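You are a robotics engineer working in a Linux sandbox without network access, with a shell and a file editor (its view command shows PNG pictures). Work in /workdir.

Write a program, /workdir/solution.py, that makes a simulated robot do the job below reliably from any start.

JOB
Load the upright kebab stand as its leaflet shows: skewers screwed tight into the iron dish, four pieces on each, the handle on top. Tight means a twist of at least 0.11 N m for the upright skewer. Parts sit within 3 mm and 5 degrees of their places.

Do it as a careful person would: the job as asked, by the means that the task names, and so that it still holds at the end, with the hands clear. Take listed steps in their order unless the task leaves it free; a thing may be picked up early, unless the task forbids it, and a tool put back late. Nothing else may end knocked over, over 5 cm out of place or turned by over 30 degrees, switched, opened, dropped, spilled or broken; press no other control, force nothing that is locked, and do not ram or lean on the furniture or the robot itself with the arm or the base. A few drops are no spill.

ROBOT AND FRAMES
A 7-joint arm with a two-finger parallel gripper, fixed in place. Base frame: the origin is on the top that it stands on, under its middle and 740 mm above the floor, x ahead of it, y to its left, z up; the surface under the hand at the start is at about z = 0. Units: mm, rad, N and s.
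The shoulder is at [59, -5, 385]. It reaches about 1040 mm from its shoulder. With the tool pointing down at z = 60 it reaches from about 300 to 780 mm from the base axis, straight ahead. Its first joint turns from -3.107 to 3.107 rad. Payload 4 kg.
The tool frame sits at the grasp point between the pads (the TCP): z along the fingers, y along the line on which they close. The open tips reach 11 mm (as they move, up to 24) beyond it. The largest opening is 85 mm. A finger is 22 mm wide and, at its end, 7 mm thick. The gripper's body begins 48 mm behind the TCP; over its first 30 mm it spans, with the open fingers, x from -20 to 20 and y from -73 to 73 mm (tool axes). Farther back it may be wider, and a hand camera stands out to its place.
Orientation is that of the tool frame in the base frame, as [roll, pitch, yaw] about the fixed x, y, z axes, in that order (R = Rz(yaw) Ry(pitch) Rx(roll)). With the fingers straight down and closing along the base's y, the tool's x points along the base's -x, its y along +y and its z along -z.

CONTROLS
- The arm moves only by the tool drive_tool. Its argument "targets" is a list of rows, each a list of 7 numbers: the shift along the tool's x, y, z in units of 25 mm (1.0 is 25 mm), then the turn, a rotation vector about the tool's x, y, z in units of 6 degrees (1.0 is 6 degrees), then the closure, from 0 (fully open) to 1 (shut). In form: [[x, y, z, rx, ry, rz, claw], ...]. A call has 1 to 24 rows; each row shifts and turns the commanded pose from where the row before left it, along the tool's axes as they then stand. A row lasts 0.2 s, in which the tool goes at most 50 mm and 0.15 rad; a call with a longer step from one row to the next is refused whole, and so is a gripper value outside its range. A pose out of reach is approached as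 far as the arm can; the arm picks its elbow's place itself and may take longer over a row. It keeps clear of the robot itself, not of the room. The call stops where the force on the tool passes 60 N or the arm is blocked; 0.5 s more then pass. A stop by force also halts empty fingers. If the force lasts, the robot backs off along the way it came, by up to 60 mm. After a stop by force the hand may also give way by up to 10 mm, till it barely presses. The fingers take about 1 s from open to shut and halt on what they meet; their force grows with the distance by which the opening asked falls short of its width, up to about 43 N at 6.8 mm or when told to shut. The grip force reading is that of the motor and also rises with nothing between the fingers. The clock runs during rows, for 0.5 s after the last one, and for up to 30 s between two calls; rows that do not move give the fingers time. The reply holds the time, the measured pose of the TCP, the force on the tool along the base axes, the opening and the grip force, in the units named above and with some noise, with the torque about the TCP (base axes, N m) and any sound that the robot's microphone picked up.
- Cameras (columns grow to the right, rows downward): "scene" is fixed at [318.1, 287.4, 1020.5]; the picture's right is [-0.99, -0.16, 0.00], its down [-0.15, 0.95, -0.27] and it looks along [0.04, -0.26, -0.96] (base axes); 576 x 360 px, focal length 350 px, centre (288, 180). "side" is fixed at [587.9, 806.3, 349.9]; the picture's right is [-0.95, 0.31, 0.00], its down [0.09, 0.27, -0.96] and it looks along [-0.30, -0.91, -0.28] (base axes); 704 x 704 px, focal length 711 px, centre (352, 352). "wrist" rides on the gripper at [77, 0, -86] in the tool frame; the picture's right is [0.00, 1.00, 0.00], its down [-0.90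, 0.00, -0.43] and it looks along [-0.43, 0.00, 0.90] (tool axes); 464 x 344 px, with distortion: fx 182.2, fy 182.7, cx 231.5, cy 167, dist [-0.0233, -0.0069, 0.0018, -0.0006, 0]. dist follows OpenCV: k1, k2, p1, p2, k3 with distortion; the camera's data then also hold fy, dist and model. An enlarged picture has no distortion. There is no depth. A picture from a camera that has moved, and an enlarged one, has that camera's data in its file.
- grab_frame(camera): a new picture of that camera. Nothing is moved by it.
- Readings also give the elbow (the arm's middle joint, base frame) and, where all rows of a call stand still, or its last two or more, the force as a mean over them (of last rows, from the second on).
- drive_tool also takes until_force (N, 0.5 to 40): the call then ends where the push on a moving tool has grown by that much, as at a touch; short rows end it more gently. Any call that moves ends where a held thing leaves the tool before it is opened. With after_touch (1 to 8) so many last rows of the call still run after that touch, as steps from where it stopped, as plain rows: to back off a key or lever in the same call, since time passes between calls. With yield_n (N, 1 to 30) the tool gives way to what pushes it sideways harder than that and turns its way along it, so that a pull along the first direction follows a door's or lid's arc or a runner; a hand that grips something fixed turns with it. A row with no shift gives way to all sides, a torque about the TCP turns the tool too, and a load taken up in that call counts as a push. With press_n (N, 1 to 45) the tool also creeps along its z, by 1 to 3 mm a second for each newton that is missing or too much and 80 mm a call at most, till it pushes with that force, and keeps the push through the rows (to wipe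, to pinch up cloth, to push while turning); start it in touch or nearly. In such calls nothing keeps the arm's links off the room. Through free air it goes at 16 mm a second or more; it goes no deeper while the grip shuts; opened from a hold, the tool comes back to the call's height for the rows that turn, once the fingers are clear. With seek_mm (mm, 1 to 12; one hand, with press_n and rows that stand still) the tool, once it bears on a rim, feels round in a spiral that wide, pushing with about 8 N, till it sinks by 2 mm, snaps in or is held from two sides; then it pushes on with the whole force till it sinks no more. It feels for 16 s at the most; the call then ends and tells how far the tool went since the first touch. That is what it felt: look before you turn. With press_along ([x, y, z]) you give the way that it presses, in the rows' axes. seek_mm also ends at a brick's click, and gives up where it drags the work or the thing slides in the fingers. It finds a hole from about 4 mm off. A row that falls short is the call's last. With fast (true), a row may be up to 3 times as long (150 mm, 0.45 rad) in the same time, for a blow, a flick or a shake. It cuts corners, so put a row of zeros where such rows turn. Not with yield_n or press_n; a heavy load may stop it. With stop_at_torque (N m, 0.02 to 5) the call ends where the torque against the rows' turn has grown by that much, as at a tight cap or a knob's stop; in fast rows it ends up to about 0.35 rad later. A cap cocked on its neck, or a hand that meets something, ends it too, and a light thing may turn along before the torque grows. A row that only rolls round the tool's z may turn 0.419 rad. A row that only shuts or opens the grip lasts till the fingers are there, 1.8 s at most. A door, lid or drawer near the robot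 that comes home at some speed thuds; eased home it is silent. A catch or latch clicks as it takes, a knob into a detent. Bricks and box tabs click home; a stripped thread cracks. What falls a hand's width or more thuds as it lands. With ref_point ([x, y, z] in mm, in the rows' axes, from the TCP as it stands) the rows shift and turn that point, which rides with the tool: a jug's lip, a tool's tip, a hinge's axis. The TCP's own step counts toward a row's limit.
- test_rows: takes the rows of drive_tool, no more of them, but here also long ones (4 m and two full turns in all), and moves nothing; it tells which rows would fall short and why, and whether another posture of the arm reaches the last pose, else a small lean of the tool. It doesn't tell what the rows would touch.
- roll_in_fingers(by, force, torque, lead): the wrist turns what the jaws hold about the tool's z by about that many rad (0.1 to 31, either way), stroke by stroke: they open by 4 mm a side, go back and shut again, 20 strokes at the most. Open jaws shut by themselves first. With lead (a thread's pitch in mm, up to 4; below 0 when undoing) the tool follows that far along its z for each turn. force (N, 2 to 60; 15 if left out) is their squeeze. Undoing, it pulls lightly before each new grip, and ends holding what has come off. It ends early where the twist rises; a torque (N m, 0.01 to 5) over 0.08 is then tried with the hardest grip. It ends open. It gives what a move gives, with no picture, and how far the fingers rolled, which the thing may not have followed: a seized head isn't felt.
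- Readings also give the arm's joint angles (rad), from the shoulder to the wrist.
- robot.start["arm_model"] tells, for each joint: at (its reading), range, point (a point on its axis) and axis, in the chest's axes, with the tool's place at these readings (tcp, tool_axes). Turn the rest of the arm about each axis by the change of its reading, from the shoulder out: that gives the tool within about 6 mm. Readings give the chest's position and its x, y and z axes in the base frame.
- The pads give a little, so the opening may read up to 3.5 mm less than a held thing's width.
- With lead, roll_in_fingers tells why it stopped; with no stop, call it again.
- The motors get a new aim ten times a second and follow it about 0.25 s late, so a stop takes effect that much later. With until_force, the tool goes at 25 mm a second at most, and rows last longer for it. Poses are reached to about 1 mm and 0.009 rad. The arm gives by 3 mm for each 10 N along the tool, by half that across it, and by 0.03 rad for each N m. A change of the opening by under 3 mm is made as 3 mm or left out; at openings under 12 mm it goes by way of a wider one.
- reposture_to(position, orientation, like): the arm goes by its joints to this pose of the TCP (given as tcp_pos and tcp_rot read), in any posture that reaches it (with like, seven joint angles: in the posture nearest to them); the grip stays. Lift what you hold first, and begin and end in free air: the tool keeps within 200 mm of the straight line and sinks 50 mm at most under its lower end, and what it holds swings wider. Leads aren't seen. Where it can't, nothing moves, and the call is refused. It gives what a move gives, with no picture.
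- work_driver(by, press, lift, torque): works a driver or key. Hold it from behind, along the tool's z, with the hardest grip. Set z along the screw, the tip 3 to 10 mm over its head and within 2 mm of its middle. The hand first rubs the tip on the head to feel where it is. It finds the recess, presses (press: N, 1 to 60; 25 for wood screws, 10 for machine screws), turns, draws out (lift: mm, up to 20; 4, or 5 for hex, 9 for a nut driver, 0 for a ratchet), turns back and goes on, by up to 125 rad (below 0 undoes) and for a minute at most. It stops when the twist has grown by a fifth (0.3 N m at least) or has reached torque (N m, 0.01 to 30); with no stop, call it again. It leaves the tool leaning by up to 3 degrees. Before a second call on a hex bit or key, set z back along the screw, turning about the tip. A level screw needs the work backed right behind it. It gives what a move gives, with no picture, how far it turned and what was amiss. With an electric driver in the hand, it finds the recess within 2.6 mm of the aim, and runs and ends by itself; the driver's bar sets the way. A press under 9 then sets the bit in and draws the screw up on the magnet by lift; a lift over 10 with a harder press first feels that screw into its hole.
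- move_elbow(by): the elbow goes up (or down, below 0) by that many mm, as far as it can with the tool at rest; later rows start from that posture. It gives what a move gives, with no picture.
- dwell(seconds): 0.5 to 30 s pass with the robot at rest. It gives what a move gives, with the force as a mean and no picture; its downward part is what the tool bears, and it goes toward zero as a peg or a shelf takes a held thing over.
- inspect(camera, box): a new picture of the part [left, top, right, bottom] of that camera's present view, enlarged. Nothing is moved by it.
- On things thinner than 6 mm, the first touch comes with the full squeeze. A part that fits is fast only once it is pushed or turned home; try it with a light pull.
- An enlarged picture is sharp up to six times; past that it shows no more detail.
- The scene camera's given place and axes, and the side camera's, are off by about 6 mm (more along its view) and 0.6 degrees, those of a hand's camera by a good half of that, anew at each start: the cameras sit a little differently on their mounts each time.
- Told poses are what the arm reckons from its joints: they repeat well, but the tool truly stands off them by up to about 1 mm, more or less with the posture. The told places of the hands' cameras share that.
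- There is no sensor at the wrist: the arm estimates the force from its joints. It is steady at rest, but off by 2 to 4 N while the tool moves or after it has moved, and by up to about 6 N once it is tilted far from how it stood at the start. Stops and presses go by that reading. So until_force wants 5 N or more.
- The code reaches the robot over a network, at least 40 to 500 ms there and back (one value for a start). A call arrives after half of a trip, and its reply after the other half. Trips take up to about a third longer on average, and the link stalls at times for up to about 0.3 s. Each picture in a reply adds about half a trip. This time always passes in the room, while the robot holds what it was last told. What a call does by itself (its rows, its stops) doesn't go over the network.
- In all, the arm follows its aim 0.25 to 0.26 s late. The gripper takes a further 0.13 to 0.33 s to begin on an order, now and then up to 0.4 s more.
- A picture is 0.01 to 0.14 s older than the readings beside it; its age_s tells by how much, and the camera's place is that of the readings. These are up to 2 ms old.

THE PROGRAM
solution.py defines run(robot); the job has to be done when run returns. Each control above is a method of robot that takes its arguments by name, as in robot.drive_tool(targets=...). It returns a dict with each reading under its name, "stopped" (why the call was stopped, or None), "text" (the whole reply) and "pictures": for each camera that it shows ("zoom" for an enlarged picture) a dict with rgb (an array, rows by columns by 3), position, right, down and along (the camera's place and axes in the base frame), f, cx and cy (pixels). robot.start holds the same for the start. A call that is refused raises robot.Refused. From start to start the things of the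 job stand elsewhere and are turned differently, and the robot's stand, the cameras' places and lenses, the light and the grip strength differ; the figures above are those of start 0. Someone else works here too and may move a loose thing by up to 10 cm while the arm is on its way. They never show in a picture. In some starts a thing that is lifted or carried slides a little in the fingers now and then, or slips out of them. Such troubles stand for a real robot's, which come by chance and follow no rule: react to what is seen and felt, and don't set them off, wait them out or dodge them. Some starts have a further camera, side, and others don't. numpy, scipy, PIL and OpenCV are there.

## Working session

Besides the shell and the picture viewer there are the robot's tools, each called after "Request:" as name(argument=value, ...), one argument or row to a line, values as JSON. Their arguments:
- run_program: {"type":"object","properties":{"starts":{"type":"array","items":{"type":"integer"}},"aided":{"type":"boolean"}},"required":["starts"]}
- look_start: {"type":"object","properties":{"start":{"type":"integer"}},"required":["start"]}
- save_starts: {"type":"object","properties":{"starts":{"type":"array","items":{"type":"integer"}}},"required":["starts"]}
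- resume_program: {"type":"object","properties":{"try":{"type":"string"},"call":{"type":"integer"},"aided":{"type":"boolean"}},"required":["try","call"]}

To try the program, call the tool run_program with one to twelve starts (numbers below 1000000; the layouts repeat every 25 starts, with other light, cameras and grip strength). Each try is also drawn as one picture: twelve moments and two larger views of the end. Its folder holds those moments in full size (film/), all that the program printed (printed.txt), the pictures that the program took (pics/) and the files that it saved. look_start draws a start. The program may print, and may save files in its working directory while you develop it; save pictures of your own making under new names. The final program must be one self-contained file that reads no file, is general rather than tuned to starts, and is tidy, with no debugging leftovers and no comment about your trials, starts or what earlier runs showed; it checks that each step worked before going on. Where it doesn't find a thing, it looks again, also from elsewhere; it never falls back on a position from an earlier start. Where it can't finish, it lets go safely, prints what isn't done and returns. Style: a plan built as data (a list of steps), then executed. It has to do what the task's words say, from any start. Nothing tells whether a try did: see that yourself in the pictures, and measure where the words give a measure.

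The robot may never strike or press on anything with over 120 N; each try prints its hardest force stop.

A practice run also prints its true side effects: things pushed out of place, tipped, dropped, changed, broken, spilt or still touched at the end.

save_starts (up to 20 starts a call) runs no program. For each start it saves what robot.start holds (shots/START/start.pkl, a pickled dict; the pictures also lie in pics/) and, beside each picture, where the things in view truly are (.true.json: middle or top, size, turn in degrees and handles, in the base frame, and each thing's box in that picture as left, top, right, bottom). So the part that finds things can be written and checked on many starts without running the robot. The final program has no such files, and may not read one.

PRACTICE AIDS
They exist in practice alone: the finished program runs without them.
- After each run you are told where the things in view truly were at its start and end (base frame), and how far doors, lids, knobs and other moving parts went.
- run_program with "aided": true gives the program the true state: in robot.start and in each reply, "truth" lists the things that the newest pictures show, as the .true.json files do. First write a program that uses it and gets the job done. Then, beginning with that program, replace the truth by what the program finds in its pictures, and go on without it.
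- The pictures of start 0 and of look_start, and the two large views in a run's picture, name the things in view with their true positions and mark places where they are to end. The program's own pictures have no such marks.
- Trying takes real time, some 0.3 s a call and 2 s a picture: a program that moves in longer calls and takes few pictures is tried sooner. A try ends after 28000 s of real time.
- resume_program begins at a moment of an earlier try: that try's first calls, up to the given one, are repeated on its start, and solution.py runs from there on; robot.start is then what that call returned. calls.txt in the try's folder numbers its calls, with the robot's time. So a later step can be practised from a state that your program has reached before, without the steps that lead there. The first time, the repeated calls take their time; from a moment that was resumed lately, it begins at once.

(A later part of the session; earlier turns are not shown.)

Request:
run_program(
  starts=[307,309,314,315,317,319,320,324],
  aided=true,
)

```text
start 307: the program crashed; ended at 3 s after 3 calls; force stops 0; side effects: none; picture: runs/023_start307/film.png
truly, at the start (base frame, mm): iron drip dish middle [277.0, -258.0, 14.0], turned 168.0 degrees; orange tikka cube middle [612.0, -107.0, 14.0], turned 41.0 degrees; orange tikka cube middle [541.0, -209.0, 26.0], turned -173.0 degrees; orange tikka cube middle [555.0, -427.0, 26.0], turned 153.0 degrees; onion chunk middle [326.0, -111.0, 9.0], turned 166.0 degrees; onion chunk middle [323.0, -410.0, 9.0], turned 144.0 degrees; onion chunk middle [651.0, -250.0, 9.0], turned -12.0 degrees; green tikka cube middle [668.0, -407.0, 16.0], turned 89.0 degrees; green tikka cube middle [476.0,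 -134.0, 14.0], turned 83.0 degrees; green tikka cube middle [186.0, -452.0, 14.0], turned 163.0 degrees; paneer cube middle [658.0, -325.0, 10.0], turned -62.0 degrees; paneer cube middle [415.0, -114.0, 10.0], turned 135.0 degrees; paneer cube middle [655.0, -166.0, 10.0], turned -82.0 degrees; three-armed handle middle [5.0, -202.0, 16.0], turned 92.0 degrees; upright skewer middle [115.0, -225.0, 80.0], turned -180.0 degrees; upright skewer middle [115.0, -295.0, 80.0], turned -180.0 degrees
truly, at the end (base frame, mm): iron drip dish middle [277.0, -258.0, 14.0], turned 168.0 degrees; orange tikka cube middle [612.0, -107.0, 14.0], turned 41.0 degrees; orange tikka cube middle [541.0, -209.0, 26.0], turned -173.0 degrees; orange tikka cube middle [555.0, -427.0, 26.0], turned 153.0 degrees; onion chunk middle [326.0, -111.0, 9.0], turned 166.0 degrees; onion chunk middle [323.0, -410.0, 9.0], turned 144.0 degrees; onion chunk middle [651.0, -250.0, 9.0], turned -12.0 degrees; green tikka cube middle [668.0, -407.0, 16.0], turned 89.0 degrees; green tikka cube middle [476.0, -134.0, 14.0], turned 83.0 degrees; green tikka cube middle [186.0, -452.0, 14.0], turned 163.0 degrees; paneer cube middle [658.0, -325.0, 10.0], turned -62.0 degrees; paneer cube middle [415.0, -114.0, 10.0], turned 135.0 degrees; paneer cube middle [655.0, -166.0, 10.0], turned -82.0 degrees; three-armed handle middle [5.0, -202.0, 16.0], turned 92.0 degrees; upright skewer middle [115.0, -225.0, 80.0], turned -180.0 degrees; upright skewer middle [115.0, -295.0, 80.0], turned -180.0 degrees
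real 2 cpu 0
Traceback (most recent call last):
  File "solution.py", line 2367, in run
    try: _run(robot)
         ~~~~^^^^^^^
  File "solution.py", line 2377, in _run
    assert attempt(job, robot, *step)
           ~~~~~~~^^^^^^^^^^^^^^^^^^^
  File "solution.py", line 2309, in attempt
    action(job, *arguments)
    ~~~~~~^^^^^^^^^^^^^^^^^
  File "solution.py", line 1946, in survey
    self.eyes.survey()
    ~~~~~~~~~~~~~~~~^^
  File "solution.py", line 1375, in survey
    self.arm.travel(Pose(at_height(SHOULDER, 380) + heading(way) * radius, hand_axes(way, -15 * DEG)))
    ~~~~~~~~~~~~~~~^^^^^^^^^^^^^^^^^^^^^^^^^^^^^^^^^^^^^^^^^^^^^^^^^^^^^^^^^^^^^^^^^^^^^^^^^^^^^^^^^^^
  File "solution.py", line 497, in travel
    stopped = self.follow(self.way(goal, margin, list(then)))
                          ~~~~~~~~^^^^^^^^^^^^^^^^^^^^^^^^^^
  File "solution.py", line 505, in way
    for prepare in [None][crooked:] + [self.straighten, lambda: self.jump(goal, margin)]:
                   ~~~~~~^^^^^^^^^^
TypeError: slice indices must be integers or None or have an __index__ method

start 309: the program crashed; ended at 3 s after 3 calls; force stops 0; side effects: none; picture: runs/023_start309/film.png
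truly, at the start (base frame, mm): iron drip dish middle [271.0, -242.0, 14.0], turned 180.0 degrees; orange tikka cube middle [542.0, -151.0, 26.0], turned -56.0 degrees; orange tikka cube middle [571.0, -73.0, 14.0], turned -102.0 degrees; orange tikka cube middle [393.0, -291.0, 16.0], turned -89.0 degrees; onion chunk middle [644.0, -94.0, 9.0], turned 159.0 degrees; onion chunk middle [445.0, -401.0, 9.0], turned 95.0 degrees; onion chunk middle [517.0, -295.0, 21.0], turned -16.0 degrees; green tikka cube middle [577.0, -211.0, 26.0], turned -96.0 degrees; green tikka cube middle [349.0, -94.0, 14.0], turned -90.0 degrees; green tikka cube middle [672.0, -303.0, 16.0], turned 98.0 degrees; paneer cube middle [656.0, -182.0, 10.0], turned 35.0 degrees; paneer cube middle [515.0, -425.0, 10.0], turned -141.0 degrees; paneer cube middle [382.0, -378.0, 10.0], turned 11.0 degrees; three-armed handle middle [-72.0, -309.0, 16.0], turned -56.0 degrees; upright skewer middle [85.0, -165.0, 80.0], turned -169.0 degrees; upright skewer middle [98.0, -234.0, 80.0], turned -169.0 degrees
truly, at the end (base frame, mm): iron drip dish middle [271.0, -242.0, 14.0], turned 180.0 degrees; orange tikka cube middle [542.0, -151.0, 26.0], turned -56.0 degrees; orange tikka cube middle [571.0, -73.0, 14.0], turned -102.0 degrees; orange tikka cube middle [393.0, -291.0, 16.0], turned -89.0 degrees; onion chunk middle [644.0, -94.0, 9.0], turned 159.0 degrees; onion chunk middle [445.0, -401.0, 9.0], turned 95.0 degrees; onion chunk middle [517.0, -295.0, 21.0], turned -16.0 degrees; green tikka cube middle [577.0, -211.0, 26.0], turned -96.0 degrees; green tikka cube middle [349.0, -94.0, 14.0], turned -90.0 degrees; green tikka cube middle [672.0, -303.0, 16.0], turned 98.0 degrees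; paneer cube middle [656.0, -182.0, 10.0], turned 35.0 degrees; paneer cube middle [515.0, -425.0, 10.0], turned -141.0 degrees; paneer cube middle [382.0, -378.0, 10.0], turned 11.0 degrees; three-armed handle middle [-72.0, -309.0, 16.0], turned -56.0 degrees; upright skewer middle [85.0, -165.0, 80.0], turned -169.0 degrees; upright skewer middle [98.0, -234.0, 80.0], turned -169.0 degrees
real 2 cpu 0
Traceback (most recent call last):
  File "solution.py", line 2367, in run
    try: _run(robot)
         ~~~~^^^^^^^
  File "solution.py", line 2377, in _run
    assert attempt(job, robot, *step)
           ~~~~~~~^^^^^^^^^^^^^^^^^^^
  File "solution.py", line 2309, in attempt
    action(job, *arguments)
    ~~~~~~^^^^^^^^^^^^^^^^^
  File "solution.py", line 1946, in survey
    self.eyes.survey()
    ~~~~~~~~~~~~~~~~^^
  File "solution.py", line 1375, in survey
    self.arm.travel(Pose(at_height(SHOULDER, 380) + heading(way) * radius, hand_axes(way, -15 * DEG)))
    ~~~~~~~~~~~~~~~^^^^^^^^^^^^^^^^^^^^^^^^^^^^^^^^^^^^^^^^^^^^^^^^^^^^^^^^^^^^^^^^^^^^^^^^^^^^^^^^^^^
  File "solution.py", line 497, in travel
    stopped = self.follow(self.way(goal, margin, list(then)))
                          ~~~~~~~~^^^^^^^^^^^^^^^^^^^^^^^^^^
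  File "solution.py", line 505, in way
    for prepare in [None][crooked:] + [self.straighten, lambda: self.jump(goal, margin)]:
                   ~~~~~~^^^^^^^^^^
TypeError: slice indices must be integers or None or have an __index__ method

start 314: the program crashed; ended at 5 s after 3 calls; force stops 0; side effects: none; picture: runs/023_start314/film.png
truly, at the start (base frame, mm): iron drip dish middle [225.0, -281.0, 14.0], turned 165.0 degrees; orange tikka cube middle [640.0, -426.0, 14.0], turned 142.0 degrees; orange tikka cube middle [511.0, -341.0, 26.0], turned 138.0 degrees; orange tikka cube middle [409.0, -449.0, 17.0], turned -113.0 degrees; onion chunk middle [607.0, -262.0, 9.0], turned 129.0 degrees; onion chunk middle [328.0, -131.0, 9.0], turned -57.0 degrees; onion chunk middle [370.0, -266.0, 21.0], turned -13.0 degrees; green tikka cube middle [435.0, -104.0, 14.0], turned 176.0 degrees; green tikka cube middle [430.0, -263.0, 26.0], turned -42.0 degrees; green tikka cube middle [541.0, -479.0, 14.0], turned 103.0 degrees; paneer cube middle [355.0, -207.0, 14.0], turned -175.0 degrees; paneer cube middle [600.0, -140.0, 10.0], turned 38.0 degrees; paneer cube middle [508.0, -119.0, 10.0], turned 115.0 degrees; three-armed handle middle [-123.0, -390.0, 16.0], turned 26.0 degrees; upright skewer middle [23.0, -199.0, 80.0], turned 174.0 degrees; upright skewer middle [16.0, -269.0, 80.0], turned 174.0 degrees
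truly, at the end (base frame, mm): iron drip dish middle [225.0, -281.0, 14.0], turned 165.0 degrees; orange tikka cube middle [640.0, -426.0, 14.0], turned 142.0 degrees; orange tikka cube middle [511.0, -341.0, 26.0], turned 138.0 degrees; orange tikka cube middle [409.0, -449.0, 17.0], turned -113.0 degrees; onion chunk middle [607.0, -262.0, 9.0], turned 129.0 degrees; onion chunk middle [328.0, -131.0, 9.0], turned -57.0 degrees; onion chunk middle [370.0, -266.0, 21.0], turned -13.0 degrees; green tikka cube middle [435.0, -104.0, 14.0], turned 176.0 degrees; green tikka cube middle [430.0, -263.0, 26.0], turned -42.0 degrees; green tikka cube middle [541.0, -479.0, 14.0], turned 103.0 degrees; paneer cube middle [355.0, -207.0, 14.0], turned -175.0 degrees; paneer cube middle [600.0, -140.0, 10.0], turned 38.0 degrees; paneer cube middle [508.0, -119.0, 10.0], turned 115.0 degrees; three-armed handle middle [-123.0, -390.0, 16.0], turned 26.0 degrees; upright skewer middle [23.0, -199.0, 80.0], turned 174.0 degrees; upright skewer middle [16.0, -269.0, 80.0], turned 174.0 degrees
real 2 cpu 0
Traceback (most recent call last):
  File "solution.py", line 2367, in run
    try: _run(robot)
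         ~~~~^^^^^^^
  File "solution.py", line 2377, in _run
    assert attempt(job, robot, *step)
           ~~~~~~~^^^^^^^^^^^^^^^^^^^
  File "solution.py", line 2309, in attempt
    action(job, *arguments)
    ~~~~~~^^^^^^^^^^^^^^^^^
  File "solution.py", line 1946, in survey
    self.eyes.survey()
    ~~~~~~~~~~~~~~~~^^
  File "solution.py", line 1375, in survey
    self.arm.travel(Pose(at_height(SHOULDER, 380) + heading(way) * radius, hand_axes(way, -15 * DEG)))
    ~~~~~~~~~~~~~~~^^^^^^^^^^^^^^^^^^^^^^^^^^^^^^^^^^^^^^^^^^^^^^^^^^^^^^^^^^^^^^^^^^^^^^^^^^^^^^^^^^^
  File "solution.py", line 497, in travel
    stopped = self.follow(self.way(goal, margin, list(then)))
                          ~~~~~~~~^^^^^^^^^^^^^^^^^^^^^^^^^^
  File "solution.py", line 505, in way
    for prepare in [None][crooked:] + [self.straighten, lambda: self.jump(goal, margin)]:
                   ~~~~~~^^^^^^^^^^
TypeError: slice indices must be integers or None or have an __index__ method

start 315: the program crashed; ended at 5 s after 3 calls; force stops 0; side effects: none; picture: runs/023_start315/film.png
truly, at the start (base frame, mm): iron drip dish middle [304.0, -88.0, 14.0], turned -135.0 degrees; orange tikka cube middle [356.0, 177.0, 14.0], turned -15.0 degrees; orange tikka cube middle [370.0, 28.0, 16.0], turned 142.0 degrees; orange tikka cube middle [720.0, 47.0, 14.0], turned 15.0 degrees; onion chunk middle [595.0, 189.0, 9.0], turned -144.0 degrees; onion chunk middle [595.0, 35.0, 21.0], turned 127.0 degrees; onion chunk middle [464.0, -122.0, 9.0], turned 54.0 degrees; green tikka cube middle [550.0, 248.0, 16.0], turned 125.0 degrees; green tikka cube middle [278.0, 74.0, 14.0], turned -122.0 degrees; green tikka cube middle [653.0, -19.0, 14.0], turned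 -134.0 degrees; paneer cube middle [561.0, -64.0, 14.0], turned 132.0 degrees; paneer cube middle [468.0, 274.0, 10.0], turned -85.0 degrees; paneer cube middle [375.0, -201.0, 10.0], turned 118.0 degrees; three-armed handle middle [100.0, -366.0, 16.0], turned -74.0 degrees; upright skewer middle [107.0, -191.0, 80.0], turned -114.0 degrees; upright skewer middle [171.0, -220.0, 80.0], turned -114.0 degrees
truly, at the end (base frame, mm): iron drip dish middle [304.0, -88.0, 14.0], turned -135.0 degrees; orange tikka cube middle [356.0, 177.0, 14.0], turned -15.0 degrees; orange tikka cube middle [370.0, 28.0, 16.0], turned 142.0 degrees; orange tikka cube middle [720.0, 47.0, 14.0], turned 15.0 degrees; onion chunk middle [595.0, 189.0, 9.0], turned -144.0 degrees; onion chunk middle [595.0, 35.0, 21.0], turned 127.0 degrees; onion chunk middle [464.0, -122.0, 9.0], turned 54.0 degrees; green tikka cube middle [550.0, 248.0, 16.0], turned 125.0 degrees; green tikka cube middle [278.0, 74.0, 14.0], turned -122.0 degrees; green tikka cube middle [653.0, -19.0, 14.0], turned -134.0 degrees; paneer cube middle [561.0, -64.0, 14.0], turned 132.0 degrees; paneer cube middle [468.0, 274.0, 10.0], turned -85.0 degrees; paneer cube middle [375.0, -201.0, 10.0], turned 118.0 degrees; three-armed handle middle [100.0, -366.0, 16.0], turned -74.0 degrees; upright skewer middle [107.0, -191.0, 80.0], turned -114.0 degrees; upright skewer middle [171.0, -220.0, 80.0], turned -114.0 degrees
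real 2 cpu 0
Traceback (most recent call last):
  File "solution.py", line 2367, in run
    try: _run(robot)
         ~~~~^^^^^^^
  File "solution.py", line 2377, in _run
    assert attempt(job, robot, *step)
           ~~~~~~~^^^^^^^^^^^^^^^^^^^
  File "solution.py", line 2309, in attempt
    action(job, *arguments)
    ~~~~~~^^^^^^^^^^^^^^^^^
  File "solution.py", line 1946, in survey
    self.eyes.survey()
    ~~~~~~~~~~~~~~~~^^
  File "solution.py", line 1375, in survey
    self.arm.travel(Pose(at_height(SHOULDER, 380) + heading(way) * radius, hand_axes(way, -15 * DEG)))
    ~~~~~~~~~~~~~~~^^^^^^^^^^^^^^^^^^^^^^^^^^^^^^^^^^^^^^^^^^^^^^^^^^^^^^^^^^^^^^^^^^^^^^^^^^^^^^^^^^^
  File "solution.py", line 497, in travel
    stopped = self.follow(self.way(goal, margin, list(then)))
                          ~~~~~~~~^^^^^^^^^^^^^^^^^^^^^^^^^^
  File "solution.py", line 505, in way
    for prepare in [None][crooked:] + [self.straighten, lambda: self.jump(goal, margin)]:
                   ~~~~~~^^^^^^^^^^
TypeError: slice indices must be integers or None or have an __index__ method

start 317: the program crashed; ended at 4 s after 3 calls; force stops 0; side effects: none; picture: runs/023_start317/film.png
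truly, at the start (base frame, mm): iron drip dish middle [181.0, -280.0, 14.0], turned 173.0 degrees; orange tikka cube middle [456.0, -183.0, 26.0], turned -69.0 degrees; orange tikka cube middle [371.0, -187.0, 26.0], turned 145.0 degrees; orange tikka cube middle [499.0, -112.0, 14.0], turned 93.0 degrees; onion chunk middle [305.0, -138.0, 9.0], turned -153.0 degrees; onion chunk middle [394.0, -113.0, 9.0], turned 160.0 degrees; onion chunk middle [541.0, -451.0, 9.0], turned 3.0 degrees; green tikka cube middle [562.0, -189.0, 14.0], turned 84.0 degrees; green tikka cube middle [215.0, -415.0, 14.0], turned 59.0 degrees; green tikka cube middle [299.0, -423.0, 14.0], turned -12.0 degrees; paneer cube middle [552.0, -356.0, 13.0], turned -125.0 degrees; paneer cube middle [369.0, -423.0, 22.0], turned 36.0 degrees; paneer cube middle [551.0, -265.0, 10.0], turned -73.0 degrees; three-armed handle middle [-76.0, -492.0, 16.0], turned 79.0 degrees; upright skewer middle [18.0, -177.0, 80.0], turned 174.0 degrees; upright skewer middle [10.0, -247.0, 80.0], turned 174.0 degrees
truly, at the end (base frame, mm): iron drip dish middle [181.0, -280.0, 14.0], turned 173.0 degrees; orange tikka cube middle [456.0, -183.0, 26.0], turned -69.0 degrees; orange tikka cube middle [371.0, -187.0, 26.0], turned 145.0 degrees; orange tikka cube middle [499.0, -112.0, 14.0], turned 93.0 degrees; onion chunk middle [305.0, -138.0, 9.0], turned -153.0 degrees; onion chunk middle [394.0, -113.0, 9.0], turned 160.0 degrees; onion chunk middle [541.0, -451.0, 9.0], turned 3.0 degrees; green tikka cube middle [562.0, -189.0, 14.0], turned 84.0 degrees; green tikka cube middle [215.0, -415.0, 14.0], turned 59.0 degrees; green tikka cube middle [299.0, -423.0, 14.0], turned -12.0 degrees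; paneer cube middle [552.0, -356.0, 13.0], turned -125.0 degrees; paneer cube middle [369.0, -423.0, 22.0], turned 36.0 degrees; paneer cube middle [551.0, -265.0, 10.0], turned -73.0 degrees; three-armed handle middle [-76.0, -492.0, 16.0], turned 79.0 degrees; upright skewer middle [18.0, -177.0, 80.0], turned 174.0 degrees; upright skewer middle [10.0, -247.0, 80.0], turned 174.0 degrees
real 2 cpu 0
Traceback (most recent call last):
  File "solution.py", line 2367, in run
    try: _run(robot)
         ~~~~^^^^^^^
  File "solution.py", line 2377, in _run
    assert attempt(job, robot, *step)
           ~~~~~~~^^^^^^^^^^^^^^^^^^^
  File "solution.py", line 2309, in attempt
    action(job, *arguments)
    ~~~~~~^^^^^^^^^^^^^^^^^
  File "solution.py", line 1946, in survey
    self.eyes.survey()
    ~~~~~~~~~~~~~~~~^^
  File "solution.py", line 1375, in survey
    self.arm.travel(Pose(at_height(SHOULDER, 380) + heading(way) * radius, hand_axes(way, -15 * DEG)))
    ~~~~~~~~~~~~~~~^^^^^^^^^^^^^^^^^^^^^^^^^^^^^^^^^^^^^^^^^^^^^^^^^^^^^^^^^^^^^^^^^^^^^^^^^^^^^^^^^^^
  File "solution.py", line 497, in travel
    stopped = self.follow(self.way(goal, margin, list(then)))
                          ~~~~~~~~^^^^^^^^^^^^^^^^^^^^^^^^^^
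  File "solution.py", line 505, in way
    for prepare in [None][crooked:] + [self.straighten, lambda: self.jump(goal, margin)]:
                   ~~~~~~^^^^^^^^^^
TypeError: slice indices must be integers or None or have an __index__ method

start 319: the program crashed; ended at 4 s after 3 calls; force stops 0; side effects: none; picture: runs/023_start319/film.png
truly, at the start (base frame, mm): iron drip dish middle [285.0, -167.0, 14.0], turned 178.0 degrees; orange tikka cube middle [438.0, -21.0, 14.0], turned 21.0 degrees; orange tikka cube middle [521.0, -351.0, 14.0], turned 164.0 degrees; orange tikka cube middle [318.0, -311.0, 14.0], turned -116.0 degrees; onion chunk middle [650.0, -377.0, 9.0], turned -149.0 degrees; onion chunk middle [439.0, -206.0, 21.0], turned -167.0 degrees; onion chunk middle [350.0, -11.0, 9.0], turned 9.0 degrees; green tikka cube middle [605.0, -243.0, 26.0], turned 97.0 degrees; green tikka cube middle [554.0, -275.0, 26.0], turned 63.0 degrees; green tikka cube middle [655.0, -155.0, 14.0], turned -30.0 degrees; paneer cube middle [403.0, -119.0, 14.0], turned 17.0 degrees; paneer cube middle [517.0, -195.0, 22.0], turned -43.0 degrees; paneer cube middle [440.0, -316.0, 22.0], turned 174.0 degrees; three-armed handle middle [-34.0, -282.0, 16.0], turned 121.0 degrees; upright skewer middle [85.0, -185.0, 80.0], turned -177.0 degrees; upright skewer middle [89.0, -254.0, 80.0], turned -177.0 degrees
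truly, at the end (base frame, mm): iron drip dish middle [285.0, -167.0, 14.0], turned 178.0 degrees; orange tikka cube middle [438.0, -21.0, 14.0], turned 21.0 degrees; orange tikka cube middle [521.0, -351.0, 14.0], turned 164.0 degrees; orange tikka cube middle [318.0, -311.0, 14.0], turned -116.0 degrees; onion chunk middle [650.0, -377.0, 9.0], turned -149.0 degrees; onion chunk middle [439.0, -206.0, 21.0], turned -167.0 degrees; onion chunk middle [350.0, -11.0, 9.0], turned 9.0 degrees; green tikka cube middle [605.0, -243.0, 26.0], turned 97.0 degrees; green tikka cube middle [554.0, -275.0, 26.0], turned 63.0 degrees; green tikka cube middle [655.0, -155.0, 14.0], turned -30.0 degrees; paneer cube middle [403.0, -119.0, 14.0], turned 17.0 degrees; paneer cube middle [517.0, -195.0, 22.0], turned -43.0 degrees; paneer cube middle [440.0, -316.0, 22.0], turned 174.0 degrees; three-armed handle middle [-34.0, -282.0, 16.0], turned 121.0 degrees; upright skewer middle [85.0, -185.0, 80.0], turned -177.0 degrees; upright skewer middle [89.0, -254.0, 80.0], turned -177.0 degrees
real 2 cpu 0
Traceback (most recent call last):
  File "solution.py", line 2367, in run
    try: _run(robot)
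         ~~~~^^^^^^^
  File "solution.py", line 2377, in _run
    assert attempt(job, robot, *step)
           ~~~~~~~^^^^^^^^^^^^^^^^^^^
  File "solution.py", line 2309, in attempt
    action(job, *arguments)
    ~~~~~~^^^^^^^^^^^^^^^^^
  File "solution.py", line 1946, in survey
    self.eyes.survey()
    ~~~~~~~~~~~~~~~~^^
  File "solution.py", line 1375, in survey
    self.arm.travel(Pose(at_height(SHOULDER, 380) + heading(way) * radius, hand_axes(way, -15 * DEG)))
    ~~~~~~~~~~~~~~~^^^^^^^^^^^^^^^^^^^^^^^^^^^^^^^^^^^^^^^^^^^^^^^^^^^^^^^^^^^^^^^^^^^^^^^^^^^^^^^^^^^
  File "solution.py", line 497, in travel
    stopped = self.follow(self.way(goal, margin, list(then)))
                          ~~~~~~~~^^^^^^^^^^^^^^^^^^^^^^^^^^
  File "solution.py", line 505, in way
    for prepare in [None][crooked:] + [self.straighten, lambda: self.jump(goal, margin)]:
                   ~~~~~~^^^^^^^^^^
TypeError: slice indices must be integers or None or have an __index__ method

start 320: the program crashed; ended at 4 s after 3 calls; force stops 0; side effects: none; picture: runs/023_start320/film.png
truly, at the start (base frame, mm): iron drip dish middle [293.0, -238.0, 14.0], turned 11.0 degrees; orange tikka cube middle [662.0, -342.0, 16.0], turned -93.0 degrees; orange tikka cube middle [509.0, -293.0, 26.0], turned -137.0 degrees; orange tikka cube middle [584.0, -121.0, 14.0], turned 49.0 degrees; onion chunk middle [563.0, -182.0, 21.0], turned -62.0 degrees; onion chunk middle [614.0, -486.0, 9.0], turned 126.0 degrees; onion chunk middle [507.0, -367.0, 21.0], turned -66.0 degrees; green tikka cube middle [445.0, -452.0, 14.0], turned 123.0 degrees; green tikka cube middle [213.0, -434.0, 14.0], turned -103.0 degrees; green tikka cube middle [470.0, -183.0, 26.0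], turned -173.0 degrees; paneer cube middle [510.0, -457.0, 10.0], turned 178.0 degrees; paneer cube middle [364.0, -411.0, 10.0], turned 90.0 degrees; paneer cube middle [656.0, -256.0, 10.0], turned -168.0 degrees; three-armed handle middle [-41.0, -267.0, 16.0], turned 5.0 degrees; upright skewer middle [77.0, -188.0, 80.0], turned -172.0 degrees; upright skewer middle [86.0, -257.0, 80.0], turned -172.0 degrees
truly, at the end (base frame, mm): iron drip dish middle [293.0, -238.0, 14.0], turned 11.0 degrees; orange tikka cube middle [662.0, -342.0, 16.0], turned -93.0 degrees; orange tikka cube middle [509.0, -293.0, 26.0], turned -137.0 degrees; orange tikka cube middle [584.0, -121.0, 14.0], turned 49.0 degrees; onion chunk middle [563.0, -182.0, 21.0], turned -62.0 degrees; onion chunk middle [614.0, -486.0, 9.0], turned 126.0 degrees; onion chunk middle [507.0, -367.0, 21.0], turned -66.0 degrees; green tikka cube middle [445.0, -452.0, 14.0], turned 123.0 degrees; green tikka cube middle [213.0, -434.0, 14.0], turned -103.0 degrees; green tikka cube middle [470.0, -183.0, 26.0], turned -173.0 degrees; paneer cube middle [510.0, -457.0, 10.0], turned 178.0 degrees; paneer cube middle [364.0, -411.0, 10.0], turned 90.0 degrees; paneer cube middle [656.0, -256.0, 10.0], turned -168.0 degrees; three-armed handle middle [-41.0, -267.0, 16.0], turned 5.0 degrees; upright skewer middle [77.0, -188.0, 80.0], turned -172.0 degrees; upright skewer middle [86.0, -257.0, 80.0], turned -172.0 degrees
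real 2 cpu 0
Traceback (most recent call last):
  File "solution.py", line 2367, in run
    try: _run(robot)
         ~~~~^^^^^^^
  File "solution.py", line 2377, in _run
    assert attempt(job, robot, *step)
           ~~~~~~~^^^^^^^^^^^^^^^^^^^
  File "solution.py", line 2309, in attempt
    action(job, *arguments)
    ~~~~~~^^^^^^^^^^^^^^^^^
  File "solution.py", line 1946, in survey
    self.eyes.survey()
    ~~~~~~~~~~~~~~~~^^
  File "solution.py", line 1375, in survey
    self.arm.travel(Pose(at_height(SHOULDER, 380) + heading(way) * radius, hand_axes(way, -15 * DEG)))
    ~~~~~~~~~~~~~~~^^^^^^^^^^^^^^^^^^^^^^^^^^^^^^^^^^^^^^^^^^^^^^^^^^^^^^^^^^^^^^^^^^^^^^^^^^^^^^^^^^^
  File "solution.py", line 497, in travel
    stopped = self.follow(self.way(goal, margin, list(then)))
                          ~~~~~~~~^^^^^^^^^^^^^^^^^^^^^^^^^^
  File "solution.py", line 505, in way
    for prepare in [None][crooked:] + [self.straighten, lambda: self.jump(goal, margin)]:
                   ~~~~~~^^^^^^^^^^
TypeError: slice indices must be integers or None or have an __index__ method

start 324: the program crashed; ended at 3 s after 3 calls; force stops 0; side effects: none; picture: runs/023_start324/film.png
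truly, at the start (base frame, mm): iron drip dish middle [276.0, -214.0, 14.0], turned -178.0 degrees; orange tikka cube middle [571.0, -420.0, 14.0], turned 60.0 degrees; orange tikka cube middle [374.0, -396.0, 14.0], turned 163.0 degrees; orange tikka cube middle [513.0, -410.0, 16.0], turned -1.0 degrees; onion chunk middle [653.0, -110.0, 9.0], turned 156.0 degrees; onion chunk middle [438.0, -195.0, 21.0], turned 156.0 degrees; onion chunk middle [467.0, -74.0, 9.0], turned 21.0 degrees; green tikka cube middle [298.0, -359.0, 14.0], turned -86.0 degrees; green tikka cube middle [581.0, -86.0, 14.0], turned 176.0 degrees; green tikka cube middle [517.0, -324.0, 26.0], turned 151.0 degrees; paneer cube middle [401.0, -278.0, 10.0], turned -3.0 degrees; paneer cube middle [353.0, -82.0, 10.0], turned 161.0 degrees; paneer cube middle [527.0, -266.0, 22.0], turned 140.0 degrees; three-armed handle middle [-14.0, -280.0, 16.0], turned -53.0 degrees; upright skewer middle [115.0, -179.0, 80.0], turned -177.0 degrees; upright skewer middle [118.0, -248.0, 80.0], turned -177.0 degrees
truly, at the end (base frame, mm): iron drip dish middle [276.0, -214.0, 14.0], turned -178.0 degrees; orange tikka cube middle [571.0, -420.0, 14.0], turned 60.0 degrees; orange tikka cube middle [374.0, -396.0, 14.0], turned 163.0 degrees; orange tikka cube middle [513.0, -410.0, 16.0], turned -1.0 degrees; onion chunk middle [653.0, -110.0, 9.0], turned 156.0 degrees; onion chunk middle [438.0, -195.0, 21.0], turned 156.0 degrees; onion chunk middle [467.0, -74.0, 9.0], turned 21.0 degrees; green tikka cube middle [298.0, -359.0, 14.0], turned -86.0 degrees; green tikka cube middle [581.0, -86.0, 14.0], turned 176.0 degrees; green tikka cube middle [517.0, -324.0, 26.0], turned 151.0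 degrees; paneer cube middle [401.0, -278.0, 10.0], turned -3.0 degrees; paneer cube middle [353.0, -82.0, 10.0], turned 161.0 degrees; paneer cube middle [527.0, -266.0, 22.0], turned 140.0 degrees; three-armed handle middle [-14.0, -280.0, 16.0], turned -53.0 degrees; upright skewer middle [115.0, -179.0, 80.0], turned -177.0 degrees; upright skewer middle [118.0, -248.0, 80.0], turned -177.0 degrees
real 2 cpu 0
Traceback (most recent call last):
  File "solution.py", line 2367, in run
    try: _run(robot)
         ~~~~^^^^^^^
  File "solution.py", line 2377, in _run
    assert attempt(job, robot, *step)
           ~~~~~~~^^^^^^^^^^^^^^^^^^^
  File "solution.py", line 2309, in attempt
    action(job, *arguments)
    ~~~~~~^^^^^^^^^^^^^^^^^
  File "solution.py", line 1946, in survey
    self.eyes.survey()
    ~~~~~~~~~~~~~~~~^^
  File "solution.py", line 1375, in survey
    self.arm.travel(Pose(at_height(SHOULDER, 380) + heading(way) * radius, hand_axes(way, -15 * DEG)))
    ~~~~~~~~~~~~~~~^^^^^^^^^^^^^^^^^^^^^^^^^^^^^^^^^^^^^^^^^^^^^^^^^^^^^^^^^^^^^^^^^^^^^^^^^^^^^^^^^^^
  File "solution.py", line 497, in travel
    stopped = self.follow(self.way(goal, margin, list(then)))
                          ~~~~~~~~^^^^^^^^^^^^^^^^^^^^^^^^^^
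  File "solution.py", line 505, in way
    for prepare in [None][crooked:] + [self.straighten, lambda: self.jump(goal, margin)]:
                   ~~~~~~^^^^^^^^^^
TypeError: slice indices must be integers or None or have an __index__ method
```

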